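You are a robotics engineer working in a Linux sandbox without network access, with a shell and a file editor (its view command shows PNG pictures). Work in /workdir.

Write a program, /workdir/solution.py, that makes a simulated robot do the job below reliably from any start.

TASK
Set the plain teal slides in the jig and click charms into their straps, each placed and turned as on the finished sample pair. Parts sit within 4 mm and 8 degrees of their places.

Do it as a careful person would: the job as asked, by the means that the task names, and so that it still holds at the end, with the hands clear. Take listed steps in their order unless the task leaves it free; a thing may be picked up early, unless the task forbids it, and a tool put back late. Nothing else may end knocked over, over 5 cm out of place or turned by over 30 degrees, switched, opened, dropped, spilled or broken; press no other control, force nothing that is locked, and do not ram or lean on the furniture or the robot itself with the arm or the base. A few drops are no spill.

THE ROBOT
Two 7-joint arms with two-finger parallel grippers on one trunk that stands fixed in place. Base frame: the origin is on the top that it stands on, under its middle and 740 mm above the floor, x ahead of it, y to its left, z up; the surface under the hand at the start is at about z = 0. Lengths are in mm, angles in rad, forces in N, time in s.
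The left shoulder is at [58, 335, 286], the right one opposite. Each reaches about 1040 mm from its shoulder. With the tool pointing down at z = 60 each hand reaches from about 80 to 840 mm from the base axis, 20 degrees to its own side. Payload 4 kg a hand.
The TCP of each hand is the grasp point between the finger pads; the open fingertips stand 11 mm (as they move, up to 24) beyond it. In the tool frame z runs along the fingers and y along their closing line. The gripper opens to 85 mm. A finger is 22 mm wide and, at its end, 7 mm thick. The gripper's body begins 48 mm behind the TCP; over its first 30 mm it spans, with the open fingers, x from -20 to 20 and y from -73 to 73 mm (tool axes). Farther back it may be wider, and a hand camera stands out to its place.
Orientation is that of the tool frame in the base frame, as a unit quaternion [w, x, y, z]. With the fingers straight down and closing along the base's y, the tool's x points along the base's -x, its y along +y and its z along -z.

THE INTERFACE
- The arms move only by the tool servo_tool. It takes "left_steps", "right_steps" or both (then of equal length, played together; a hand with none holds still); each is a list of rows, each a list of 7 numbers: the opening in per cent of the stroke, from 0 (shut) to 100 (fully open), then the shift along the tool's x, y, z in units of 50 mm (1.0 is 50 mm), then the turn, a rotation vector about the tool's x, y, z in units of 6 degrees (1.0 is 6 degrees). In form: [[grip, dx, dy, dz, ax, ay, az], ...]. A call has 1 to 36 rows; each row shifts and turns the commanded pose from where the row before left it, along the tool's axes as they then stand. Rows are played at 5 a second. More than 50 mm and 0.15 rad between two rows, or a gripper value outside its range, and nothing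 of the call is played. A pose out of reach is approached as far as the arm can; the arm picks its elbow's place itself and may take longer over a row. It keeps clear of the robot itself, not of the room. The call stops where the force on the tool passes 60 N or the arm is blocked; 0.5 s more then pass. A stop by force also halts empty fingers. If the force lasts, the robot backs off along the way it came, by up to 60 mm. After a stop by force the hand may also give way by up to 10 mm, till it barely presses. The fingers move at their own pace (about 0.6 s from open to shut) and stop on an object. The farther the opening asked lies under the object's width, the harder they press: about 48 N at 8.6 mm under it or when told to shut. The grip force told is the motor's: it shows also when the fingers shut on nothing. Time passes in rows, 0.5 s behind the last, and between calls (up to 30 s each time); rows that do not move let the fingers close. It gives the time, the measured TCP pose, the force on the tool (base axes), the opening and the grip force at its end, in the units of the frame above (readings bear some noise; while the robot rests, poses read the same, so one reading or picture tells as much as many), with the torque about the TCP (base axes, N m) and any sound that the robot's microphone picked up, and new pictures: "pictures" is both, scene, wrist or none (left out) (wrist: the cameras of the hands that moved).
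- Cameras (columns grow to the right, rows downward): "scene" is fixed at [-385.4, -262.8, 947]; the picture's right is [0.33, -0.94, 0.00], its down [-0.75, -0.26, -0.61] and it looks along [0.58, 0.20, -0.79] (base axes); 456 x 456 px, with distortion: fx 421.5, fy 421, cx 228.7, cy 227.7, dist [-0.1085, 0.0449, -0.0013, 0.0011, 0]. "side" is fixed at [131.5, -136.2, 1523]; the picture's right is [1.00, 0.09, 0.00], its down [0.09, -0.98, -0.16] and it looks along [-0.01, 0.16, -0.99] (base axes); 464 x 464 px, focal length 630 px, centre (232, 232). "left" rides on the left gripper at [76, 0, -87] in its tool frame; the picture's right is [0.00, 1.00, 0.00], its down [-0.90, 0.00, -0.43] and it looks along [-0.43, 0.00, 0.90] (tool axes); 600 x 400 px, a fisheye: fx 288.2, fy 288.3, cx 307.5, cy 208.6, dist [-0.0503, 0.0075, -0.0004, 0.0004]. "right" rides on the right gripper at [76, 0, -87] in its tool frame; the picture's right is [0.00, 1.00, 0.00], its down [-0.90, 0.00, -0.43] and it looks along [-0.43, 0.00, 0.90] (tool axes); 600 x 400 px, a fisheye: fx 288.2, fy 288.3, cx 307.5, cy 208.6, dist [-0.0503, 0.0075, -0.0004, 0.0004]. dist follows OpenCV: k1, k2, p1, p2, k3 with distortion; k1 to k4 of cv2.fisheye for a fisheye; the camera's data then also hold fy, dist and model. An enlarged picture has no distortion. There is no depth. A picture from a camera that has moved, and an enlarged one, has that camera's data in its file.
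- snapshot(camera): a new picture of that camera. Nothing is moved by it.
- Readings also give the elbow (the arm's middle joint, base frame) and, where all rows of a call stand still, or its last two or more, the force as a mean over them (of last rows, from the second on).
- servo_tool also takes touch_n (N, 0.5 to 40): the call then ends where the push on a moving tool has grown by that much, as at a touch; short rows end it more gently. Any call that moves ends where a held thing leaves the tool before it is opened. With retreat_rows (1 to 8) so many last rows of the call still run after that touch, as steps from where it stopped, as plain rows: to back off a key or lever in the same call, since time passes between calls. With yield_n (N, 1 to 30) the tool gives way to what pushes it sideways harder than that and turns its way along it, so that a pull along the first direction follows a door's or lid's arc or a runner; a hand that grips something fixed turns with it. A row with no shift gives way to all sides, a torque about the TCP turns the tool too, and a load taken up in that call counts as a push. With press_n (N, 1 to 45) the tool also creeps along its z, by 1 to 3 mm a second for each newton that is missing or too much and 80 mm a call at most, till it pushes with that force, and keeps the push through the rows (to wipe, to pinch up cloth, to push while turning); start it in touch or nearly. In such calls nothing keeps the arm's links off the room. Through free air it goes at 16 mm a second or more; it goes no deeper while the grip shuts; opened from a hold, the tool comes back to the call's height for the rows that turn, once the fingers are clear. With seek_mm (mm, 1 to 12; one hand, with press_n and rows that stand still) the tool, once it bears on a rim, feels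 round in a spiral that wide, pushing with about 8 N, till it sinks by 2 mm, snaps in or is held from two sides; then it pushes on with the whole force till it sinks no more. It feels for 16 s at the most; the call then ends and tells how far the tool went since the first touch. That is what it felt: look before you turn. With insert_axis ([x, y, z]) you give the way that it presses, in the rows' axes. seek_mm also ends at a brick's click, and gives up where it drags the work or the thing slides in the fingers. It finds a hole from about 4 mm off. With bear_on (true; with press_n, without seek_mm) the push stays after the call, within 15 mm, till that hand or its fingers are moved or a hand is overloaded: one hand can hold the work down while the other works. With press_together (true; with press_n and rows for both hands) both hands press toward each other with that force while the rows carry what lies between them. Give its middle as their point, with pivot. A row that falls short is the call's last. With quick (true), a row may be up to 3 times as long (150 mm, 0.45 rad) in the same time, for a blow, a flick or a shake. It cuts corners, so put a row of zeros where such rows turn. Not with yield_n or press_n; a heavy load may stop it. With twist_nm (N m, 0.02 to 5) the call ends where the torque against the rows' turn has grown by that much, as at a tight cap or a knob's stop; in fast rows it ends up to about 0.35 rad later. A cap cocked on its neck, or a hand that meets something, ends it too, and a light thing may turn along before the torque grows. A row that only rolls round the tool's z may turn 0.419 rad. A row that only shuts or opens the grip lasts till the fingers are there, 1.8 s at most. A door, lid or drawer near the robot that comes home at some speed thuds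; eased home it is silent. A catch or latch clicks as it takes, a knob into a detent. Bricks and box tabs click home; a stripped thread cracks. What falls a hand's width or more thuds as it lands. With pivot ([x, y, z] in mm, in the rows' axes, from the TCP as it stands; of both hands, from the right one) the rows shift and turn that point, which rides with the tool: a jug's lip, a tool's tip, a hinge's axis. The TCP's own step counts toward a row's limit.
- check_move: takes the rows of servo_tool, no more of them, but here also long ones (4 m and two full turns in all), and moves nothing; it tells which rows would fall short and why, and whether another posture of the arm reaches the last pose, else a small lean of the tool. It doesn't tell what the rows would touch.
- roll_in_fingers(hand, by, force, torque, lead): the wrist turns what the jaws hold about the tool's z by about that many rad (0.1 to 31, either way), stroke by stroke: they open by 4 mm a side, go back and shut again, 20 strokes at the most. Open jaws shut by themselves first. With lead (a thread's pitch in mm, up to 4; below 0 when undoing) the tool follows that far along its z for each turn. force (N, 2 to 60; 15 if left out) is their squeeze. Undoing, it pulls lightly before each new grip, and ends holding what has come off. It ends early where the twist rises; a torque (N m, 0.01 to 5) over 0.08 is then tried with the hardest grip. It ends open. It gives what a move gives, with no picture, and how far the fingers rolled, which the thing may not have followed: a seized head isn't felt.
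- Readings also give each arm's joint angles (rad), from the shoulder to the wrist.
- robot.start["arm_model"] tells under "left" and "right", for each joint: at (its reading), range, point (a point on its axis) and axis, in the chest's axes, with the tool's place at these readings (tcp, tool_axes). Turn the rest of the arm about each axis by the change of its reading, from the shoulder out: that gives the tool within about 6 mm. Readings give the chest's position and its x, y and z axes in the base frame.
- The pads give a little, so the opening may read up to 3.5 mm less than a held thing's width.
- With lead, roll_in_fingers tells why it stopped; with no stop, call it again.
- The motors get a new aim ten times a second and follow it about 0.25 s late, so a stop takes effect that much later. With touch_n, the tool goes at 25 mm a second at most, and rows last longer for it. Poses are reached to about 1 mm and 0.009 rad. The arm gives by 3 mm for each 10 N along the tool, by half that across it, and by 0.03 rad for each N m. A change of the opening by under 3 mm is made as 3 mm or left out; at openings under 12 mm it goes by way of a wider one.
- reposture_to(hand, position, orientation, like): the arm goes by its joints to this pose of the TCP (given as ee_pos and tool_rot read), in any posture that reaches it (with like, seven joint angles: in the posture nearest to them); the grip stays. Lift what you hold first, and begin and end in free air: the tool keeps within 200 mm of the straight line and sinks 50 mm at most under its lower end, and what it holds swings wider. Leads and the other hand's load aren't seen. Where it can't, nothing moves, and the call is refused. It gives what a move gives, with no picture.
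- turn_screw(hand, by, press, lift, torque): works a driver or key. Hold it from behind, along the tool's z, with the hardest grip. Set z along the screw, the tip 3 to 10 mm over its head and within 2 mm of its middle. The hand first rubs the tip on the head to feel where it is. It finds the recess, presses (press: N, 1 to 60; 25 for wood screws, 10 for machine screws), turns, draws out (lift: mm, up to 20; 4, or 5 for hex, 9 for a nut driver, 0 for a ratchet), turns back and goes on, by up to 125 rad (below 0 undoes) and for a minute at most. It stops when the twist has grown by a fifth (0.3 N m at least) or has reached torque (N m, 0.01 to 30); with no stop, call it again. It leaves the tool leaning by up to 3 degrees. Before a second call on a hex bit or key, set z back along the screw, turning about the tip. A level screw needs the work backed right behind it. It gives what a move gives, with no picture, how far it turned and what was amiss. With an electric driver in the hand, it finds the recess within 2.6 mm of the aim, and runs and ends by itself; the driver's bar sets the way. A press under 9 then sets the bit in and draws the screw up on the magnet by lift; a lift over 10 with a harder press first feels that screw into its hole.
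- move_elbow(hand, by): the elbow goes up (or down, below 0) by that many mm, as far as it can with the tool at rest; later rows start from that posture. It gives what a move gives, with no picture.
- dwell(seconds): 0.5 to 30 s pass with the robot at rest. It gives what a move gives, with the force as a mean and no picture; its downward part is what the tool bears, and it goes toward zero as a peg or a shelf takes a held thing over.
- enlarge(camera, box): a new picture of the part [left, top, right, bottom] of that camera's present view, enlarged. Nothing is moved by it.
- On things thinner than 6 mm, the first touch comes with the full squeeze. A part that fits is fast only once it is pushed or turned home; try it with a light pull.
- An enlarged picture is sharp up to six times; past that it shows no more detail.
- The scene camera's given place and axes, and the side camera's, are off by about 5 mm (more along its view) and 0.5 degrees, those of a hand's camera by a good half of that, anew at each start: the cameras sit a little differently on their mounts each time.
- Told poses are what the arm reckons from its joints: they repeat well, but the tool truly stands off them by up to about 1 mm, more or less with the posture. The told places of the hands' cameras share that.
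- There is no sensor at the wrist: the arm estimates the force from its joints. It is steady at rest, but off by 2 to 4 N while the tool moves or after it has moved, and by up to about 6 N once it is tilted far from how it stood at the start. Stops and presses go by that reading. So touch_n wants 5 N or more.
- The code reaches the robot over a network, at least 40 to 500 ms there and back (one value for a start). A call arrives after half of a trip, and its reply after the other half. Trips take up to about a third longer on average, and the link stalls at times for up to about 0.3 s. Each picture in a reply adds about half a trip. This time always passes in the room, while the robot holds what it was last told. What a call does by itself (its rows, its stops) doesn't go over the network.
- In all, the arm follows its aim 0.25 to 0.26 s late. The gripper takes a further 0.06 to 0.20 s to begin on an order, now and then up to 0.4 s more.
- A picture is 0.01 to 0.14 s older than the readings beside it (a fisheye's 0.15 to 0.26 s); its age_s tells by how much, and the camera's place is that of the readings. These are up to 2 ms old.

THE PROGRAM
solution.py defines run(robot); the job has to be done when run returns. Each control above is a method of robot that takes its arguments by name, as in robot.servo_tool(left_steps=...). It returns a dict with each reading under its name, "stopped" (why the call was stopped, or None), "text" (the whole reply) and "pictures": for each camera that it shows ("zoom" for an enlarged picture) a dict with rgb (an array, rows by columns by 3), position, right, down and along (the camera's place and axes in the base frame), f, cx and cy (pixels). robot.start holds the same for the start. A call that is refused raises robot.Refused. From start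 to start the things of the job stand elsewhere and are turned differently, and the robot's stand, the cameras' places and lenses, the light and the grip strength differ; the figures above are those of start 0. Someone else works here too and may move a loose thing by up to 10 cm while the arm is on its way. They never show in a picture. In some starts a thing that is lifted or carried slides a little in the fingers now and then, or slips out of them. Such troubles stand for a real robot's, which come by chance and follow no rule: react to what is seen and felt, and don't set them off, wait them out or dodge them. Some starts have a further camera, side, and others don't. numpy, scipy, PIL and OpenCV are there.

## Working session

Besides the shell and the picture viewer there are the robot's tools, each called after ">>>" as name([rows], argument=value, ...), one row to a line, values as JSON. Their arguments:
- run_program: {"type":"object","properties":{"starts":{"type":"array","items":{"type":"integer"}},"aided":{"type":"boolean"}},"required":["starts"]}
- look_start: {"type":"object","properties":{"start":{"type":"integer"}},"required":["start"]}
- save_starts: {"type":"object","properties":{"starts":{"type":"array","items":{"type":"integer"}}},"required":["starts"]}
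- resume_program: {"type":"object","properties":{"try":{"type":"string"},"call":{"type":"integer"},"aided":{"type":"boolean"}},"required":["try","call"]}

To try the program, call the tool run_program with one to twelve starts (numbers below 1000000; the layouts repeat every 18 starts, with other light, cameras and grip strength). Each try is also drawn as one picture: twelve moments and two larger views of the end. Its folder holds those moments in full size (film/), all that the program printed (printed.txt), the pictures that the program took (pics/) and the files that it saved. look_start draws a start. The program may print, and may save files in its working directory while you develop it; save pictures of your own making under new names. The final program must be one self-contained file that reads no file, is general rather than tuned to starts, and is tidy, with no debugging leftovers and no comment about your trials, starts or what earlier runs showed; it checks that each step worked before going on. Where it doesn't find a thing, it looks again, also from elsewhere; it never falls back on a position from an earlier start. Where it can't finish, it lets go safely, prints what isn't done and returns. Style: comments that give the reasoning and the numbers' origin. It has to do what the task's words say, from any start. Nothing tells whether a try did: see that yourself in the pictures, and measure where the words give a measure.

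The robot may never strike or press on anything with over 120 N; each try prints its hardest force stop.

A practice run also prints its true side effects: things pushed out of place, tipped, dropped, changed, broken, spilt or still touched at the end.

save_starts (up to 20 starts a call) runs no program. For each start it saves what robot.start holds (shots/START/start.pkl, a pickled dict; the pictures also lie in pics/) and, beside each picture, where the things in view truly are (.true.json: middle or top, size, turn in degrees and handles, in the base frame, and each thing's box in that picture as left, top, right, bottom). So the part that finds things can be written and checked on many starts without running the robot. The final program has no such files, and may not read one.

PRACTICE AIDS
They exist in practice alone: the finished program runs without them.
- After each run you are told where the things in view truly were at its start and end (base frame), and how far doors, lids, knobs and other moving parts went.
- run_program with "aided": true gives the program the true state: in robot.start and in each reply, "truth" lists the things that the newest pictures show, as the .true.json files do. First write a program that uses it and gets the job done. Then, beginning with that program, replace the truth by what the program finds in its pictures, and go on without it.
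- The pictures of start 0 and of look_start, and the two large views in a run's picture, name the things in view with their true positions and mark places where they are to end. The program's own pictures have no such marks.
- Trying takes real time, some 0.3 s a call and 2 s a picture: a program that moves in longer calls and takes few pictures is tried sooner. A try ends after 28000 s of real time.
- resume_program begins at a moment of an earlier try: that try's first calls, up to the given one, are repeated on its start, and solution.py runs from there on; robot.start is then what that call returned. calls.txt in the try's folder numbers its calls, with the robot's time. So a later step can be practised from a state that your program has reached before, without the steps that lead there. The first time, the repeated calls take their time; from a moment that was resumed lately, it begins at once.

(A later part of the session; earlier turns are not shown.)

```bash
cd /workdir; cat dev/p4_motion.py
```

```text
# ---------------------------------------------------------------------------------------------
# The room and the arms.  The robot keeps clear of itself but not of the room, and it falls short
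# without a word at a joint's limit, so every move is first tried on a model.
# ---------------------------------------------------------------------------------------------

class Trouble(Exception):
    """A step did not work."""


class Solid:
    """Something to keep clear of: a box in its own frame, unless distance is overridden."""

    def __init__(self, pose, low, high):
        self.pose, self.low, self.high = pose, np.array(low, float), np.array(high, float)

    def distance(self, points):
        return box_distance(points, self.low, self.high)

    def distance_to(self, points, far=60.0):
        """Distance of points in the base frame; more than far is not reckoned."""
        middle = carry(self.pose, (self.low + self.high)[None] / 2)
        near = np.all(np.abs(points - middle) < np.abs(rot(self.pose)) @ (self.high - self.low) / 2 + far, 1)
        d = np.full(len(points), float(far))
        if near.any():
            d[near] = self.distance((points[near] - pos(self.pose)) @ rot(self.pose))
        return np.minimum(d, far)


class Rod(Solid):
    """An upright or leaning cylinder between two points."""

    def __init__(self, start, end, radius):
        axis = np.subtract(end, start, dtype=float)
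        lean = turn(np.cross(EZ, axis) + 1e-6 * EX, np.arccos(unit(axis)[2]))
        super().__init__(pose_of(lean, start), (-radius, -radius, 0), (radius, radius, norm(axis)))

    def distance(self, points):
        radial = np.column_stack([norm(points[:, :2]), np.zeros(len(points)), points[:, 2]])
        return box_distance(radial, self.low, self.high)


class Room:
    """All that stands on the table, whose top is at z = 0.

    What has not been looked at may be in the way: outside the rectangle round the things that were
    found the hands keep above other work, and the arms keep inside a fence, short of any wall.
    """

    OTHER_WORK = 100.0      # a little over the sign, the tallest thing of this job
    BORDER = 60.0           # room taken to be free round what was found

    def __init__(self):
        self.solids = [Rod((0, 0, 0), (0, 0, 48), 56), Rod((0, 0, 0), (0, 0, 105), 42),    # post,
                       Solid(np.eye(4), (-115, -32, 70), (78, 32, 107)),                   # bracket
                       Rod((-6, 0, 100), (-144, 0, 731), 34)]                              # and mast
        self.floor = np.array([[1e4, 1e4], [-1e4, -1e4]])       # low and high corner
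        self.fence = np.array([[-300.0, -480], [640, 480]])     # the robot's own place

    @staticmethod
    def widen(corners, points):
        corners[:] = (np.minimum(corners[0], points[:, :2].min(0) - Room.BORDER),
                      np.maximum(corners[1], points[:, :2].max(0) + Room.BORDER))

    def add(self, solid):
        self.solids.append(solid)
        for corners in (self.floor, self.fence):
            self.widen(corners, carry(solid.pose, grid(*zip(solid.low, solid.high))))
        return solid

    def distance(self, points, without=(), far=50.0):
        """Distance of points from the nearest solid."""
        flat = np.asfortranarray(points.reshape(-1, 3))
        d = [solid.distance_to(flat, far) for solid in self.solids if solid not in without]
        return reduce(np.minimum, d).reshape(points.shape[:-1])

    def clearance(self, balls, without=(), enough=16.0):
        """The least room round each set of balls; a ball is [x, y, z, radius]."""
        x, y, z, radius = np.moveaxis(balls, -1, 0)
        floor, fence = (reduce(np.minimum, (x - low[0], high[0] - x, y - low[1], high[1] - y))
                        for low, high in (self.floor, self.fence))
        solids = self.distance(balls[..., :3], without, enough + radius.max())
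        return (reduce(np.minimum, (z, fence, np.maximum(floor, z - self.OTHER_WORK), solids)) - radius).min(-1)


def carry_balls(T, balls):
    points = carry(T, balls[:, :3])
    return np.concatenate([points, np.broadcast_to(balls[:, 3:], points.shape[:-1] + (1,))], -1)


def gripper_distance(points, gap):
    """Distance of points in a tool's frame from its hand."""
    return np.min([Rod((0, 0, -230), (0, 0, -102), 40).distance_to(points, 200)]
                  + [box_distance(points, *box) for box in gripper_boxes(gap)], 0)


def euler_zyz(M):
    return (np.arctan2(M[:, 1, 2], M[:, 0, 2]), np.arccos(np.clip(M[:, 2, 2], -1, 1)),
            np.arctan2(M[:, 2, 1], -M[:, 2, 0]))


class Arm:
    """Kinematics of a ball-hinge-ball arm that points straight up when all joints read zero."""

    def __init__(self, model, chest):
        self.at = np.array(model["at"])
        self.low, self.high = np.transpose(model["range"])
        # Tighter limits keep the ball joints from winding up; a stretched elbow is weak and inexact.
        self.low[1:5], self.high[[2, 4]] = (0, -1.8, 0.3, -2.2), (1.8, 2.2)
        self.axis = unit(np.array(model["axis"]) @ rot(chest).T)
        self.point = carry(chest, np.array(model["point"]))
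        axes = Rotation.from_matrix(np.transpose(model["tool_axes"])).as_matrix()
        self.tool = chest @ pose_of(axes, model["tcp"])
        tool, axis, point = (x[0] for x in self.forward(np.zeros((1, 7))))
        self.upright, self.sign = rot(tool), np.sign(axis[range(7), [2, 1, 2, 1, 2, 1, 2]])
        self.shoulder = np.r_[point[0, :2], point[1, 2]]
        self.upper, self.fore, self.wrist = np.diff([*point[1::2, 2], tool[2, 3]])

    def forward(self, q):
        """For rows of joint angles: the tool's pose, the joints' axes and points on these."""
        R = turn(self.axis, q - self.at)
        T = pose_of(R, self.point - np.einsum("njab,jb->nja", R, self.point))
        for i in range(1, 7):
            T[:, i] = T[:, i - 1] @ T[:, i]
        axes, points = (np.einsum("njab,jb->nja", rot(T), v) for v in (self.axis, self.point))
        return T[:, 6] @ self.tool, axes, points + pos(T)

    def settle(self, q, goals, steps):
        """Goes to the goals by the least joint motion, as the robot does between two rows.

        Also returns whether they were reached.
        """
        for _ in range(steps):
            tool, axes, points = self.forward(q)
            error = np.hstack([(pos(goals) - pos(tool)) / 300, rotvec(rot(goals) @ np.swapaxes(rot(tool), 1, 2))])
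            J = np.concatenate([np.cross(axes, pos(tool)[:, None] - points) / 300, axes], 2)
            damped = np.swapaxes(J, 1, 2) @ J + 1e-4 * np.eye(6)
            q = q + (J @ np.linalg.solve(damped, error[..., None]))[..., 0]
        return q, np.abs(error).max(1) < 3e-3

    def slack(self, q):
        """How far (rad) the joints are from their limits."""
        return np.minimum(q - self.low, self.high - q).min(1)

    def posture(self, goals, twist=0.0):
        """Joint angles with the elbow at its highest place, and their slack.

        The wrist can make each turn in two ways.  It takes the one in which the forearm's twist is
        nearer to the given one.
        """
        span = pos(goals) - goals[:, :3, 2] * self.wrist - self.shoulder
        d, u = norm(span), unit(span)
        out = unit(EZ - u * u[:, 2:])
        a, b = self.upper, self.fore
        rise = np.arccos(np.clip((a * a + d * d - b * b) / (2 * a * d), -1, 0.999))[:, None]
        bend = np.arccos(np.clip((d * d - a * a - b * b) / (2 * a * b), -1, 0.999))
        z, y = u * np.cos(rise) + out * np.sin(rise), np.cross(out, u)
        upper = np.stack([np.cross(y, z), y, z], 2)
        wrist = np.swapaxes(upper @ turn(EY, bend), 1, 2) @ rot(goals) @ self.upright.T
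        azimuth = np.arctan2(u[:, 1], u[:, 0])
        q = np.column_stack([azimuth, np.arccos(u[:, 2]) - rise[:, 0], 0 * d, bend, *euler_zyz(wrist)]) * self.sign
        q, reached = self.settle(q, goals, 4)
        both = wrap(np.array([q, q * (1, 1, 1, 1, 1, -1, 1) + (0, 0, 0, 0, np.pi, 0, np.pi)]))
        slack = np.where(reached, [self.slack(way) for way in both], -1)
        pick = (np.abs(both[..., 4] - twist) + 9 * (slack < 0)).argmin(0), np.arange(len(q))
        return both[pick], slack[pick]

    def follow(self, q, path):
        """The present posture and those that the arm will take, as far as it can keep to a path."""
        postures, least = [q], min(0.03, self.slack(q[None])[0] - 0.005)
        for goal in path:
            q, reached = self.settle(postures[-1][None], goal[None], 4)
            if not reached[0] or self.slack(q)[0] < least:
                break
            postures.append(q[0])
        return np.array(postures)

    def joints(self, q):
        """Where the shoulder, elbow, wrist and flange are."""
        tool, axes, _ = self.forward(q)
        elbow = self.shoulder + axes[:, 2] * self.sign[2] * self.upper
        wrist, flange = (pos(tool) - tool[:, :3, 2] * back for back in (self.wrist, 190))
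        return np.stack([np.broadcast_to(self.shoulder, elbow.shape), elbow, wrist, flange], 1)

    def links(self, q):
        """Balls that cover the arm down to its flange; the links are about 100 mm thick."""
        joints = self.joints(q)
        s = np.linspace(0, 1, 8)[:, None, None, None]
        centres = np.swapaxes(joints[:, :-1] * (1 - s) + joints[:, 1:] * s, 0, 1)
        radii = np.broadcast_to(np.array([[60], [52], [48]]), centres.shape[:-1] + (1,))
        return np.concatenate([centres, radii], -1).reshape(len(q), -1, 4)


def between(start, goal, s):
    swing = from_rotvec(s * rotvec(rot(goal) @ rot(start).T))
    return pose_of(swing @ rot(start), pos(start) + s * (pos(goal) - pos(start)))


def straight(start, goal, step):
    """Poses along a straight line, one per row; rows may take 50 mm and 0.15 rad at the most."""
    off = inv(start) @ goal
    n = max(1, int(np.ceil(max(norm(pos(off)) / step, norm(rotvec(rot(off))) / 0.1))))
    return between(start, goal, np.arange(1, n + 1)[:, None] / n)


def spaced(poses, step, twist):
    """A curved path cut into even rows."""
    swing = norm(rotvec(rot(poses[1:]) @ rot(inv(poses[:-1]))))
    run = np.r_[0, np.cumsum(np.maximum(norm(np.diff(pos(poses), axis=0)) / step, swing / twist) + 1e-6)]
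    s = np.linspace(0, run[-1], int(np.ceil(run[-1])) + 1)[1:]
    places = np.column_stack([np.interp(s, run, c) for c in pos(poses).T])
    return pose_of(Slerp(run, Rotation.from_matrix(rot(poses)))(s).as_matrix(), places)


class Link:
    """The robot, its newest readings, and the number of snaps that it has heard."""

    def __init__(self, robot):
        self.robot, self.state, self.snaps = robot, dict(robot.start), 0

    def call(self, control, **arguments):
        try:
            reply = getattr(self.robot, control)(**arguments)
        except self.robot.Refused as refusal:
            raise Trouble(f"{control} was refused: {refusal}") from None
        self.state.update(reply)
        self.snaps += bool(re.search(r"heard:.*(snap|click)", reply["text"]))
        return reply


class Hand(Solid):
    """One arm with its gripper and camera."""

    def __init__(self, link, room, name):
        self.link, self.room, self.name = link, room, name
        start = link.state
        chest = pose_of(Rotation.from_matrix(np.transpose(start["chest axes"])).as_matrix(),
                        start["chest position"])
        self.arm = Arm(start["arm_model"][name], chest)
        # Parked, the arm stands tall with the hand hanging down, so that the other can pass under it.
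        self.berths = np.array([(0, 0.25, 0, 0.6, 0, 1.8, roll) for roll in np.arange(-2, 2.1, 0.5)])
        shoulder, elbow = self.arm.joints(self.berths)[0, :2]
        self.stand = [Rod(shoulder * (1, 1, 0), shoulder + 45 * EZ, 47), Rod(shoulder, elbow, 60)]
        self.low, self.high = np.array([(-56, -76, -230), (98, 76, 25)])
        self.aim, self.opening = self.pose, STROKE      # as last commanded
        self.load, self.grasp = None, None      # what it holds, and that thing's pose in the tool
        self.width = 0.0                        # of that thing, between the fingers
        self.lens = link.call("snapshot", camera=name)["pictures"][name]
        self.mount = inv(self.pose) @ camera_pose(self.lens)
        self.mount_error = np.eye(4)
        room.solids += [self, *self.stand]
        room.widen(room.fence, np.vstack([carry(self.pose, gripper_skin(STROKE)[:, :3]),
                                          *(self.arm.joints(self.q[None])[0] + y * EY for y in (-30, 30))]))

    def read(self, what):
        return np.array(self.link.state[f"{self.name}_{what}"], float)

    @property
    def pose(self):
        return pose_of(Rotation.from_quat(np.roll(self.read("tool_rot"), -1)).as_matrix(),
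                       self.read("ee_pos"))

    @property
    def q(self):
        return self.read("joint angles")

    @property
    def gap(self):
        return float(self.read("finger_gap"))

    def distance(self, points):
        return gripper_distance(points, self.gap)

    def distance_to(self, points, far=60.0):
        balls = self.arm.links(self.q[None])[0]
        return np.minimum(super().distance_to(points, far), (cdist(points, balls[:, :3]) - balls[:, 3]).min(1))

    # ---- trying a move on the model

    def clearance(self, poses, without=()):
        """Room round the hand and its load at each of these poses."""
        balls = gripper_skin(round(self.gap))
        if self.load and self.load not in without:
            balls = np.vstack([balls, at_height(carry(self.grasp, self.load.skin), 0)])
        return self.room.clearance(carry_balls(poses, balls), (self, self.load, *without))

    def arm_clearance(self, postures, without=()):
        return self.room.clearance(self.arm.links(postures), (self, *self.stand, self.load, *without))

    def postures(self, goals, without=()):
        """For each goal the arm's posture, and its slack; that is -1 if the arm has no room."""
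        q, slack = self.arm.posture(goals)
        return q, np.where(self.arm_clearance(q, without) > 10, slack, -1)

    def rows(self, path):
        """A path as rows for servo_tool: steps from the commanded pose, in the tool's own axes."""
        poses = np.concatenate([[self.aim], path])
        steps = inv(poses[:-1]) @ poses[1:]
        return np.column_stack([np.full(len(path), 100 * self.opening / STROKE),
                                pos(steps) / 50, deg(rotvec(rot(steps))) / 6]).tolist()

    def foresee(self, path):
        """The postures on a path, as far as the arm can follow it clear of the room."""
        postures = self.arm.follow(self.q, path)
        room = self.arm_clearance(postures)
        return postures[1:np.argmax(np.r_[room < min(0, room[0] - 1), True])]

    def allowed(self, path):
        """Whether the robot itself finds nothing against a path."""
        rows = self.rows(path[::-(len(path) // 36 + 1)][::-1])
        return "fall short" not in self.link.call("check_move", **{f"{self.name}_steps": rows})["text"]

    def routes(self, goal, posture):
        """Paths to a pose on which the hand and its load stay clear, the lowest first.

        The tool turns as it would if the joints went evenly to the given posture, so that none
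        of them is asked to pass its limit.  Near either end it may follow its own axis.
        """
        start, s = self.aim, np.linspace(0, 1, 21)[:, None]
        swing = self.arm.forward(self.q + s * (posture - self.q))[0]
        swing[0], swing[-1] = start, goal
        margin = min(12, self.clearance(np.array([start, goal])).min() - 1)
        for back, floor in product((0, 70), (0, 60, 90, 130, 180, 260, 340)):
            ends = swing @ shift(0, 0, -back)
            for places in (pos(ends[0]) + s * (pos(ends[-1]) - pos(ends[0])), pos(ends)):
                if 0 < floor < places[:, 2].min():
                    continue
                lifted = pose_of(rot(swing), np.maximum(places, (-np.inf, -np.inf, floor)))
                poses = np.concatenate([[start, ends[0]], lifted, [ends[-1], goal]])
                if self.clearance(spaced(poses, 20, 0.1)).min() > margin:
                    yield spaced(poses, 40, 0.125)

    def leg(self, goal):
        """A whole path to a pose, or else the part of one that gets the joints nearest; or None."""
        parts, (posture,) = [], self.arm.posture(goal[None], self.q[4] / 2)[0]
        for path in self.routes(goal, posture):
            postures = self.foresee(path)
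            if len(postures) == len(path) and self.allowed(path):
                return path
            if n := len(postures) * 2 // 3:
                parts.append((norm(postures[n - 1] - posture), path[:n]))
        for left, part in sorted(parts, key=lambda item: item[0])[:4]:
            if left < norm(self.q - posture) - 0.15 and self.allowed(part):
                return part
        return None

    # ---- moving

    def play(self, path, rest=0, **options):
        """Takes the tool through poses, one per row, and returns why it stopped, if it did.

        Rows count from the commanded pose, which isn't told.  The tool comes to rest about half
        a millimetre beside it, differently each time, so one reading corrects it only in part.
        """
        rows = self.rows([*path, *[path[-1]] * rest])
        for first in range(0, len(rows), 36):
            steps = {f"{self.name}_steps": rows[first:first + 36]}
            stopped = self.link.call("servo_tool", **steps, **options)["stopped"]
            if stopped:
                break
        if stopped or "press_n" in options or self.error(path[-1]) > 3:
            self.aim = self.pose
        elif not np.allclose(path[-1], self.aim):
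            self.aim = between(path[-1], self.pose, 0.3)
        if self.load:
            self.load.pose = self.pose @ self.grasp
        if stopped and "left the tool" in stopped:
            self.load = None
            raise Trouble(f"something slipped out of the {self.name} hand")
        return stopped

    def error(self, goal):
        """How far off a pose the tool is, in mm; a turn counts as at 50 mm from its axis."""
        off = inv(goal) @ self.pose
        return max(norm(pos(off)), 50 * norm(rotvec(rot(off))))

    def go_straight(self, goal, step=20.0):
        """A short move through free air."""
        stopped = self.play(straight(self.aim, goal, step), rest=1)
        if stopped or self.error(goal) > 3:
            raise Trouble(f"the {self.name} hand fell short ({stopped})")

    def feel_to(self, goal):
        """A slow move that ends at a touch; returns how far short of the goal that was.

        8 N is twice the error of the force reading on the move.
        """
        self.play(straight(self.aim, goal, 3), rest=1, touch_n=8)
        return self.error(goal)

    def set_opening(self, opening):
        self.opening = float(np.clip(opening, 0, STROKE))
        self.play(self.aim[None], rest=3)

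    def let_go(self, opening):
        self.load = None
        self.set_opening(opening)

    def raise_elbow(self):
        """Turning the tool makes the elbow drift aside; this brings it back on top."""
        top = self.arm.posture(self.pose[None])[0]
        drop = np.diff(self.arm.joints(np.vstack([self.q, top]))[:, 1, 2])[0]
        if drop > 8 and self.arm_clearance(top)[0] > 0:
            self.link.call("move_elbow", hand=self.name, by=float(drop))
            self.aim = self.pose

    def head_for(self, goal):
        """Goes to a pose, in several legs if the elbow would drift into something; False if stuck."""
        for _ in range(4):
            if (path := self.leg(goal)) is None:
                break
            stopped = self.play(path, rest=1)
            if stopped or self.error(path[-1]) > 6:
                raise Trouble(f"the {self.name} hand did not get there ({stopped})")
            self.raise_elbow()
            if np.allclose(path[-1], goal, atol=0.01):
                return True
        return False

    def travel(self, goal):
        """Goes to a pose in free air; if need be, by way of an easy posture over the table."""
        (posture,), (slack,) = self.arm.posture(goal[None])
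        if slack < 0.035 or self.arm_clearance(posture[None])[0] < 5:
            raise Trouble(f"the {self.name} hand can't reach a pose")
        if self.head_for(goal):
            return
        for roll in (self.q[6], (self.q[6] + posture[6]) / 2, posture[6]):
            easy = (np.clip((self.q[0] + posture[0]) / 2, 0.2, 0.9), 0.4, 0, 1.8, 0, 0.95, np.clip(roll, -2.3, 2.3))
            if self.head_for(self.arm.forward(np.array([easy]))[0][0]) and self.head_for(goal):
                return
        raise Trouble(f"the {self.name} hand finds no way")

    @property
    def parked(self):
        return norm(pos(self.pose) - pos(self.arm.forward(self.berths)[0][0])) < 20

    def park(self):
        cost = np.abs(self.berths[:, 6] - self.q[6]) + 0.9 * np.abs(self.berths[:, 6])
        for goal in self.arm.forward(self.berths[np.argsort(cost)[:4]])[0]:
            with suppress(Trouble):
                if not self.parked:
                    self.travel(goal)

    # ---- seeing

    def enlarge(self, point, radius):
        """An enlarged picture of a ball that is given in the tool frame."""
        local = carry(inv(self.mount), point[None])[0]
        angle = np.arctan2(norm(local[:2]), local[2])
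        bent = angle * np.polyval([*self.lens["dist"][::-1], 1], angle ** 2)
        centre = unit(local[:2]) * bent * self.lens["f"] + (self.lens["cx"], self.lens["cy"])
        half = max(8, self.lens["f"] * np.arctan(radius / norm(local)))
        size = np.array(self.lens["rgb"].shape[1::-1])
        box = np.r_[np.clip(centre - half, 0, size - 16), np.clip(centre + half, 16, size)]
        return self.link.call("enlarge", camera=self.name,
                              box=[int(x) for x in box])["pictures"]["zoom"]

    def look(self, point, radius):
        picture = self.enlarge(carry(inv(self.pose), point[None])[0], radius)
        return View(picture, camera_pose(picture) @ self.mount_error)

    def viewpoints(self, point, radius, distance, others=()):
        """Tool poses that show a ball from that distance, the handiest first.

        They look from at least 27 degrees beside the other views, and keep the hand above whatever
        has not been found yet.  The fingers begin 14 degrees
        under the picture's middle, and the picture ends 36 degrees above it.
        """
        half = deg(np.arctan(radius / distance))
        offs = rad([-10] if half > 15 else [half - 31, -8, 16 - half])
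        rays = turn(EX, -offs) @ EZ @ rot(self.mount).T
        leans = [np.eye(3)] + [turn((*axis, 0), rad(lean)) for lean in (20, 40) for axis in circle(1, n=8)]
        yaws = turn(EZ, yaw_of(self.pose @ pose_of(DOWN)) + np.arange(12) * np.pi / 6)
        R = np.repeat((np.array(leans)[:, None] @ yaws @ DOWN).reshape(-1, 3, 3), len(rays), 0)
        sight = (R @ np.resize(rays, (len(R), 3))[..., None])[..., 0]
        poses = pose_of(R, point - sight * distance - R @ pos(self.mount))
        q, slack = self.postures(poses)
        cost = np.where(slack > 0.2, 0.5 * np.abs(q - self.q).sum(1) + 3 * np.arccos(-sight[:, 2]), np.inf)
        cost[carry(poses, gripper_boxes(STROKE)[:, 1])[..., 2].min(1) < Room.OTHER_WORK] = np.inf
        for view in others:
            cost[sight @ unit(point - view.eye) > np.cos(rad(27))] = np.inf
        for i in np.argsort(cost)[:np.isfinite(cost).sum()]:
            line = point - sight[i] * np.arange(radius + 20, distance, 12.0)[:, None]
            skin = carry_balls(poses[i], gripper_skin(STROKE))
            if (self.room.distance(line, (self,)).min() > 12 and self.clearance(poses[i]) > 13
                    and skin[:, 2].min() > Room.OTHER_WORK):
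                yield poses[i]

    def inspect(self, point, radius, distance, others=()):
        """Goes where a ball can be seen, and takes an enlarged picture of it."""
        if self.opening < STROKE and not self.load:
            self.set_opening(STROKE)
        for farther in (1, 1.35):
            for pose in islice(self.viewpoints(point, radius, distance * farther, others), 3):
                with suppress(Trouble):
                    self.travel(pose)
                    return self.look(point, radius)
        raise Trouble(f"the {self.name} hand finds no place to look from")

    def calibrate(self):
        """Finds where the camera really sits; at their stop the pads' distance is known best."""
        if self.gap < STROKE - 1:
            self.set_opening(STROKE)
        picture = self.enlarge(np.array([5, 0, -6.0]), 56)
        error, share = mount_error(View(picture, inv(self.pose) @ camera_pose(picture)), STROKE)
        if share > 0.85:
            self.mount_error = error
        return share > 0.85
```

```bash
cd /workdir; cat dev/p6_survey.py dev/p7_plan.py
```

```text
# ---------------------------------------------------------------------------------------------
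# Finding things.  Colour and size suggest a place; a close look then has to confirm it.
# ---------------------------------------------------------------------------------------------

FINE, COARSE = 2, 4     # mm a cell, on the maps for charms and for larger things


def colour(hue=(-60, 300), saturation=(0, 1), brightness=(0.3, 9)):
    """A test for a range of colours, as View.hsv gives them."""
    return lambda *hsv: np.all([(low <= c) & (c <= high) for c, (low, high)
                                in zip(hsv, (hue, saturation, brightness))], 0)


def white_in_shadow(hue, saturation, brightness):
    """A flower has just the table's colour, but there is shadow all round it."""
    inside, darkest = cv2.blur(brightness, (7, 7)), cv2.erode(brightness, np.ones((3, 3)))
    around = [np.roll(darkest, by, (0, 1)) for by in np.round(circle(12 / FINE, n=12)).astype(int)]
    return (np.sort(around, 0)[-2] < 0.92 * inside) & (inside > 0.6) & (cv2.blur(saturation, (7, 7)) < 0.25)


# How a thing looks from above: the colour, size and height of what stands out, the score that
# it usually gets, and how far that part is at least from any other thing.
Cue = namedtuple("Cue", "name test size z usual room")
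CUES = {cue.name: cue for cue in (
    Cue("jig", colour((25, 46), (0.22, 0.56)), (244, 240), Jig.TOP, 0.75, 40),
    Cue("rack", colour(saturation=(0, 0.3), brightness=(0.22, 0.6)), (256, 110), Rack.TOP, 0.9, 40),
    Cue("slide", colour((150, 200), (0.28, 1)), (216, 84), 30, 0.65, 25),
    Cue("sign", colour((-25, 15), (0.15, 1), (0.4, 9)), (124, 24), 68, 0.58, 40),
    Cue("heart", colour((-12, 9), (0.58, 1), (0.42, 9)), (16, 16), 10, 0.55, 3),
    Cue("flower", white_in_shadow, (10, 10), 12, 1.0, 3),
    Cue("star", colour((36, 60), (0.56, 1)), (16, 16), 10, 0.4, 3),
    Cue("fish", colour((10, 29), (0.58, 1)), (14, 14), 10, 0.7, 3))}


@lru_cache(maxsize=None)
def matches(view, cue):
    """Rows [x, y, z, yaw, score], the best first.

    The score is the share of the cue's colour inside its size, less the share round it.
    """
    cell = FINE if cue.name in SHAPES else COARSE
    xs, ys = np.arange(-200, 900, cell), np.arange(-900, 900, cell)
    places = at_height(grid(xs, ys), cue.z)
    mask = cue.test(*view.hsv(places.reshape(len(xs), -1, 3))).astype(np.float32)
    half = np.array(cue.size) / 2
    n = int((norm(half) + 12) / cell)
    offsets = grid(*[np.arange(-n, n + 1) * cell] * 2)
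    yaws, scores = rad(np.arange(0, 180, 6) if cell == COARSE else [0]), []
    for yaw in yaws:
        d = box_distance(offsets @ turn(EZ, yaw)[:2, :2], -half, half).reshape(2 * n + 1, -1)
        inside, around = d <= 0, (d > 3) & (d < 12)
        scores.append(cv2.filter2D(mask, -1, inside / inside.sum() - around / around.sum()).ravel())
    rows = np.column_stack([places, yaws[np.argmax(scores, 0)], np.max(scores, 0) / cue.usual])
    rows = rows[rows[:, 4] > 0.25]
    return rows[np.argsort(-rows[:, 4])[:3000]]


class Missing(Trouble):
    """A thing was looked for everywhere in vain."""


class Survey:
    """Looks for things with the hand cameras, and enters them in the room."""

    # Looks that together cover what the hands can reach; each shows 400 mm of the table.
    TILES = at_height(grid((110, 400, 690), np.arange(-600, 601, 300)), 0)

    def __init__(self, room, hands):
        self.room, self.hands = room, hands
        self.bases = []     # things that a charm may lie on; the jig comes first
        self.start_afresh()

    def start_afresh(self):
        """Once a thing has moved, the old pictures mislead."""
        self.views, self.refuted, self.tiles = [], {}, {}
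        matches.cache_clear()

    def make_way(self, hand):
        for other in self.hands:
            if other is not hand and not other.load:
                other.park()

    def look(self, point, radius, distance, count=1, others=()):
        """Pictures of a ball from as many directions, by the hand that has it easier."""
        def effort(hand):
            return abs(norm((point - hand.arm.shoulder)[:2]) - 400) + 120 * hand.parked

        for hand in sorted(self.hands, key=effort):
            with suppress(Trouble):
                self.make_way(hand)
                views = []
                for _ in range(count):
                    views.append(hand.inspect(point, radius, distance, [*others, *views]))
                return views
        raise Trouble("neither hand can look at a place")

    def scan(self, point, radius, distance, others=()):
        """A wide look that is kept for the search."""
        self.views += self.look(point, radius, distance, others=others)
        return self.views[-1]

    def unexplained(self, view, cue, rows):
        """The matches that no known thing accounts for, and their lines of sight from the top down."""
        sight = (view.eye - rows[:, :3]) / (view.eye[2] - cue.z)
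        rays = rows[:, None, :3] + sight[:, None] * (np.arange(100, 9, -5) - cue.z)[:, None]
        bases = self.bases if cue.name in SHAPES else self.bases[:1] if cue.name == "slide" else ()
        free = self.room.distance(rays, (*self.hands, *bases)).min(1) > cue.room if len(rows) else []
        return rows[free], rays[free]

    def suggest(self, cue, least, near, reach):
        """The best match in any view that is still open, as a point and a yaw; or None."""
        best, score = None, least
        for view in self.views:
            rows = matches(view, cue)
            rows = rows[(rows[:, 4] > score) & (norm(rows[:, :2] - near[:2]) < reach)]
            for point in self.refuted.setdefault(cue, []):
                rows = rows[norm(rows[:, :2] - point[:2]) > max(14, cue.size[0] / 2)]
            rows, rays = self.unexplained(view, cue, rows)
            if len(rows):
                point, (yaw, score) = rows[0, :3], rows[0, 3:]
                for base in self.bases if cue.name in SHAPES else ():   # it may lie on one of these
                    if (d := base.distance_to(rays[0])).min() < 1:
                        point = max(point, rays[0, np.argmax(d < 7)], key=lambda p: p[2])
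                best = point, yaw
        return best

    def find(self, name, confirm, near):
        """Looks about until confirm(point, yaw) accepts a suggestion, and returns what that gives.

        It takes the nearest tiles one by one, less choosy with each, and then the first of them
        again from other directions.
        """
        cue, order = CUES[name], np.argsort(norm(self.TILES - near))
        for step, tile in enumerate([*order[:9], *order[:4], None]):
            for _ in range(2 if step < 3 else 1):
                if spot := self.suggest(cue, max(0.35, 0.75 - 0.08 * step), near, 470 + 20 * step):
                    with suppress(Trouble):
                        return confirm(*spot)
                    self.refuted[cue].append(spot[0])
            if step == 8:
                self.refuted[cue] = []
            taken = self.tiles.setdefault(tile, [])
            if tile is not None and len(taken) <= step // 9:
                with suppress(Trouble):
                    taken.append(self.scan(self.TILES[tile], 200, 450, taken))
        raise Missing(f"no {name} is to be seen")

    def closer(self, name, point, others=()):
        """A close look at a large thing, and the best match in it."""
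        cue = CUES[name]
        radius = max(140, norm(np.array(cue.size)) / 2 + 25)
        view = self.scan(point, radius, 2.2 * radius, others)
        rows = matches(view, cue)
        rows, _ = self.unexplained(view, cue, rows[norm(rows[:, :2] - point[:2]) < cue.size[0] / 2])
        if not len(rows):
            raise Trouble(f"no {name} there")
        return view, rows[0]

    def fit_flat(self, name, edges, point):
        """The poses in which a large thing may stand there, on the table or on the jig."""
        view, match = self.closer(name, point)
        on_jig = name == "slide" and self.bases[0].distance_to(match[None, :3] * (1, 1, 0)) < 1
        return view, search_flat(edges, view, match[:3], Jig.TOP if on_jig else 0)

    def jig_at(self, point, _):
        """Other work has a jig too, but this one's rims are white."""
        jig = Jig(np.eye(4))
        view, ((jig.pose, share), *_) = self.fit_flat("jig", jig.edges, point)
        _, saturation, brightness = view.hsv(carry(jig.pose, np.array(jig.rims(-jig.RIM_WIDTH / 2))))
        if share < 0.6 or np.median(saturation) > 0.25 or np.median(brightness) < 0.55:
            raise Trouble("not the jig")
        self.bases.append(jig)
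        return self.room.add(jig)

    def rack_at(self, point, _):
        rack = Rack(np.eye(4))
        view, ((rack.pose, share), *_) = self.fit_flat("rack", rack.edges, point)
        if share < 0.5 or not view.shows(carry(rack.pose, rack.edges()[:, :3])).all():
            raise Trouble("not the rack")
        heads = carry(rack.pose, rack.HOLES + HEAD * EZ)[:, None] + at_height(circle(6), 0)
        _, saturation, brightness = view.hsv(heads)
        rack.taken = np.mean((saturation > 0.35) | (brightness > 0.75), 1) > 0.4
        self.bases.append(rack)
        return self.room.add(rack)

    def slide_at(self, point, _):
        """A slide is known by the word on its heel; a finished one has charms over its holes."""
        view, fits = self.fit_flat("slide", Slide(np.eye(4)).edges, point)
        for pose, _ in fits:
            if side := Slide(pose).read_foot(view):
                slide = Slide(pose, side)
                heads = carry(pose, HOLES + HEAD * EZ)[:, None] + at_height(circle(6), 0)
                slide.finished = np.mean(CUES["slide"].test(*view.hsv(heads))) < 0.4
                return self.room.add(slide)
        raise Trouble("not a slide")

    def sign_at(self, point, _):
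        """The red word has to be on white, and to show at the same place from two directions."""
        view, first = self.closer("sign", point)
        _, second = self.closer("sign", first[:3], [view])
        sign = Sign(flat_pose(*(first[:2] + second[:2]) / 2, 0, first[3]))
        _, saturation, _ = view.hsv(carry(sign.pose, at_height(along(rectangle(72, 20), 4)[0], first[2]))[None])
        note("sign", first, second, np.median(saturation))
        if norm(first[:2] - second[:2]) > 15 or np.median(saturation) > 0.2:
            raise Trouble("not the sign")
        return self.room.add(sign)

    def may_rest(self, shape, pose):
        """Whether a charm could be there: on something, and not in the table or in another charm."""
        skin, others = carry(pose, shape.skin), (*self.hands, *self.bases)
        return (skin[:, 2].min() > -2.5 and min(skin[:, 2].min(), self.room.distance(skin).min()) < 2.5
                and self.room.distance(carry(pose, MIDDLE[None]), others) > 2)

    def charm_at(self, shape, point):
        """Two close views give a charm's pose; colour puts its middle up to 12 mm off."""
        views, fits = self.look(point, 32, 225, 2), [(None, 0)]
        for centre in point + at_height([(0, 0), *circle(9, n=5)], 0):
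            fits += [fit for fit in search_charm(shape, views, centre) if self.may_rest(shape, fit[0])]
            pose, share = max(fits, key=lambda fit: fit[1])
            if share > 0.75:
                break
        note("charm", shape.name, point, round(share, 2), *(() if pose is None else (pos(pose), pose[:3, 2])))
        if share < 0.5:     # chance gives up to 0.4
            raise Trouble(f"no {shape.name} there")
        return self.room.add(Charm(shape, pose))

    def look_at_strap(self, slide):
        return self.look(carry(slide.pose, HOLES).mean(0), 46, 200, 2)

    def read_sample(self, sample):
        """For each hole: the charm's shape, and its pose on the slide."""
        views, charms = self.look_at_strap(sample), []
        for point in carry(sample.pose, HOLES + MIDDLE + MAT * EZ):
            share, charm = max(((share, Charm(shape, pose)) for shape in SHAPES.values()
                                for pose, share in search_charm(shape, views, point, upright=True)),
                               key=lambda fit: fit[0])
            note("sample", charm, round(share, 2), pos(charm.pose), deg(yaw_of(charm.pose)).round(1))
            if share < 0.5:
                raise Trouble("a charm on the sample can't be made out")
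            charms.append(charm)
        # The row of its charms tells the slide's turn better than its outline does.
        places = np.array([pos(self.room.add(charm).pose) for charm in charms])
        (xx, xy), (yx, yy) = (HOLES - HOLES.mean(0)).T[:2] @ places[:, :2]
        yaw = np.arctan2(xy - yx, xx + yy)
        return [(charm.shape, flat_pose(*hole, yaw_of(charm.pose) - yaw)) for charm, hole in zip(charms, HOLES)]


# ---------------------------------------------------------------------------------------------
# Planning how to hold a charm
# ---------------------------------------------------------------------------------------------

SPARE = 7.0         # the fingers open this much wider than what they take
STANDOFF = 32.0     # from this far back the camera sees a charm between the fingertips
FLIPS = np.array([np.eye(4), flat_pose(0, 0, 0, np.pi)])    # the camera on either side

# A way to move a thing: the tool's pose in the thing's frame, the thing's width there and how much
# less the fingers may shut to, and the thing's poses on the way.
Hold = namedtuple("Hold", "score hand pose width give places")


@lru_cache(maxsize=None)
def finger_skin(width):
    """Balls of no size on the space that the fingers sweep when they close on that width."""
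    boxes = gripper_boxes(width)[:4] + np.array([[[0, 0, 0], [0, SPARE / 2, 0]],
                                                 [[0, -SPARE / 2, 0], [0, 0, 0]]] * 2)
    return at_height(np.vstack([box_skin(*box, 4.5) for box in boxes]), 0)


class Grip:
    """One way of taking a charm, with all the places that the pads may have on it.

    R is the tool's attitude in the charm's frame.  contacts are the lines that the pads touch,
    each that long.  margin tells for each pose how far it may be off: 2 mm of every line must be
    well inside the pad, whose tip is rounded over its last millimetre.
    """

    PLACES = grid(np.arange(-10.0, 11), np.arange(0.0, 13))     # across the pad, and from its tip

    def __init__(self, R, width, contacts, length, flaw=0.0, give=3.5):
        centre = contacts.mean((0, 1))
        across, depth = self.PLACES.T[:, :, None, None]
        x, _, z = np.moveaxis((contacts - centre) @ R, -1, 0)
        inside = np.minimum(PAD_HALF - np.abs(x + across), depth - z - 1)
        self.margin = np.clip(inside / 2.5, 0, 1).mean(-1).min(-1) * length - 2
        offsets = np.column_stack([self.PLACES[:, 0], 0 * self.margin, fingertip(width) - self.PLACES[:, 1]])
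        self.poses = pose_of(R, centre - offsets @ R.T)
        self.R, self.width, self.flaw, self.give = R, width, flaw, give


def rolled(closing, rolls):
    """Tool attitudes that close along a line in the head's plane; roll 0 faces the charm."""
    return turn(closing, rad(rolls)) @ np.column_stack([np.cross(closing, -EZ), closing, -EZ])


def head_grips(shape, most_roll):
    for angle, half in shape.grips.items():
        closing, across = turn(EZ, rad(angle)).T[:2]
        u, v = shape.rim @ closing[:2], shape.rim @ across[:2]
        touched = min((v[u > u.max() - 0.1], v[u < u.min() + 0.1]), key=np.ptp)
        centre = closing * (u.max() + u.min()) / 2 + across * (touched.max() + touched.min()) / 2
        contacts = np.array([np.linspace(0, HEAD * EZ, 12) + centre + s * half * across for s in (-1, 1)])
        for R in rolled(closing, np.arange(-most_roll, most_roll + 1, 15)):
            yield Grip(R, np.ptp(u), contacts, HEAD, flaw=0.5 * (half == 0))


def peg_grips(pose):
    """Grips that leave the head free for the other hand; one closing line is level."""
    level = unit(np.cross(rot(pose)[2], EZ) + 1e-3 * EX)
    contacts = np.linspace(0, (2 - PEG) * EZ, 12)[None]
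    for closing in turn(EZ, rad(np.arange(0, 180, 15))) @ level:
        for R in rolled(closing, [90, 105, 120, 135, 150, -90, -105, -120, -135, -150]):
            grip = Grip(R, 2 * PEG_RADIUS, contacts, PEG - 1.5)
            pads = grid(*gripper_boxes(grip.width)[0].T)
            grip.margin = np.minimum(grip.margin, -carry(grip.poses, pads)[..., 2].max(1))
            yield grip


def pinches(charm):
    """Grips from above on whatever sticks out, good enough to carry a charm out of a corner.

    The farther the two touched points are out of line, the more it will turn as the pads shut.
    """
    for R in rot(charm.pose).T @ turn(EZ, rad(np.arange(0, 180, 10))) @ DOWN:
        across, closing, down = R.T
        u = (charm.skin - MIDDLE) @ closing
        skew = np.cross(charm.skin[u > u.max() - 0.4].mean(0) - charm.skin[u < u.min() + 0.4].mean(0), closing)
        contacts = MIDDLE + closing * (u.max() + u.min()) / 2 + circle(4, n=12) @ np.array([across, down])
        for lean in turn(closing, rad([0, 20, -20, 40, -40])):
            yield Grip(lean @ R, np.ptp(u), contacts[None], 5, flaw=norm(skew) / 8, give=np.ptp(u) - 4)


class Planner:
    """Finds holds that leave room for the fingers and that an arm can reach."""

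    LEAST = 0.5     # mm of margin: the tool comes to rest about this far off its aim
    AMPLE = 2.0     # more margin than this gains nothing

    def __init__(self, room, hands):
        self.room, self.hands = room, hands
        self.rng, self.whim = np.random.default_rng(0), 0.0    # after a failure, choices vary

    def margins(self, grip, place, margin, without):
        """The margins that are left when the charm is at that place."""
        left = np.full(len(margin), -1.0)
        kept = np.flatnonzero(margin > self.LEAST)
        if (rot(place) @ grip.R)[2, 2] < -0.6:      # leaning farther, the hand meets the table
            skin = finger_skin(round(grip.width))
            for balls in (skin[skin[:, 2] == skin[:, 2].max()][::5], skin):     # few points first
                if len(kept):
                    free = self.room.clearance(carry_balls(place @ grip.poses[kept], balls), without, self.AMPLE)
                    kept, free = kept[free > self.LEAST], free[free > self.LEAST]
            if len(kept):
                left[kept] = np.minimum(margin[kept], free)
        return left

    def holds(self, charm, grips, *stops):
        """Holds that suit one of the places at each stop, the best first."""
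        without, found = (charm, *self.hands), []
        for grip in grips:
            ways = [(grip.margin, ())]
            for stop in stops:
                ways = [(self.margins(grip, place, margin, without), (*places, place))
                        for margin, places in ways for place in stop]
                ways = [way for way in ways if way[0].max() > self.LEAST]
            for (margin, places), flip in product(ways, FLIPS):
                i = np.argmax(np.minimum(margin, self.AMPLE) + 0.1 * grip.margin
                              - 0.02 * np.abs(grip.PLACES[:, 0]))
                score = min(margin[i], self.AMPLE) - grip.flaw
                found.append(Hold(score, None, grip.poses[i] @ flip, grip.width, grip.give, places))
        return self.feasible(found, charm)

    def feasible(self, found, thing):
        """Those holds that have room and are in reach, each with its hand; the best first."""
        roomy, ways_in, holds = [], [], []
        for hold in found:
            tools = np.array(hold.places) @ hold.pose
            way_in = np.concatenate([tools, tools @ shift(0, 0, -STANDOFF)])
            skin = carry_balls(way_in, gripper_skin(round(hold.width + SPARE)))
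            if self.room.clearance(skin, (thing, *self.hands), 1.0).min() > 0:
                lean = np.arccos(np.clip(-tools[:, 2, 2], -1, 1)).sum()
                roomy.append(hold._replace(score=hold.score - 0.7 * lean))
                ways_in.append(way_in)
        for hand in self.hands if roomy else ():
            q, slack = hand.postures(np.concatenate(ways_in), self.hands)
            q, slack = q.reshape(len(roomy), -1, 7), slack.reshape(len(roomy), -1).min(1)
            cost = (2.5 * np.maximum(0.4 - slack, 0) + 0.02 * np.abs(q[:, 0] - hand.q).sum(1)
                    + 0.03 * np.ptp(q, axis=1).sum(1) + self.whim * self.rng.random(len(roomy)))
            holds += [hold._replace(score=hold.score - c, hand=hand)
                      for hold, c, free in zip(roomy, cost, slack) if free > 0.08]
        return sorted(holds, key=lambda hold: -hold.score)

    def meeting(self, charm, give, take):
        """A pose of the charm at which two hands can hold it at once, or None.

        The hands lean evenly from both sides, low over the table, so that a drop does no harm.
        """
        skins = [gripper_skin(round(hold.width + SPARE)) for hold in (give, take)]
        way_in = inv(give.pose) @ take.pose @ shift(0, 0, 1) @ pose_of(p=np.outer((0, 0.5, 1), -STANDOFF * EZ))
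        points = carry(way_in, skins[1][:, :3]).reshape(-1, 3)
        if np.min(gripper_distance(points, give.width + SPARE) - 3 * np.tile(skins[1][:, 3], 3)) < 0.5:
            return None
        down = unit(give.pose[:3, 2] + take.pose[:3, 2])
        upright = turn(np.cross(down, -EZ) + 1e-6 * EX, np.arccos(-down[2]))
        spots = grid(np.arange(200, 560, 80), np.arange(-480, 481, 80), (60, 110))
        below = self.room.clearance(at_height(spots * (1, 1, 0) + 70 * EZ, 0)[:, None], (charm, *self.hands), 50.0)
        spots = spots[below > 45]
        poses = pose_of((turn(EZ, np.arange(12) * np.pi / 6) @ upright)[:, None], spots).reshape(-1, 4, 4)
        cost, links = pos(poses)[:, 2] / 100 + self.whim * self.rng.random(len(poses)), []
        for hold in (give, take):
            q, slack = hold.hand.arm.posture(poses @ hold.pose)
            cost += np.where(slack > 0.15, 2 * np.maximum(0.6 - slack, 0), np.inf)
            links.append(hold.hand.arm.links(q))
        a, b = links[0][:, :, None], links[1][:, None]
        cost[(norm(a[..., :3] - b[..., :3]) - a[..., 3] - b[..., 3]).min((1, 2)) < 60] = np.inf
        for i in np.argsort(cost)[:min(40, np.isfinite(cost).sum())]:
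            if all(self.room.clearance(carry_balls(poses[i] @ hold.pose, skin), (charm, *self.hands)) > 15
                   and self.room.clearance(arm[i], (charm, *hold.hand.stand, *self.hands)) > 15
                   for hold, skin, arm in zip((give, take), skins, links)):
                return poses[i]
        return None

    def handover(self, charm, goals):
        """One hand's hold on the peg, the other's on the head, and where they meet; or None."""
        gives = self.holds(charm, peg_grips(charm.pose), [charm.pose])
        takes = self.holds(charm, head_grips(charm.shape, 0), goals) if gives else []
        pairs = [(give, take) for give in gives for take in takes if give.hand is not take.hand]
        for give, take in sorted(pairs, key=lambda pair: -pair[0].score - pair[1].score)[:60]:
            meeting = self.meeting(charm, give, take)
            if meeting is not None:
                return give, take, meeting
        return None
```

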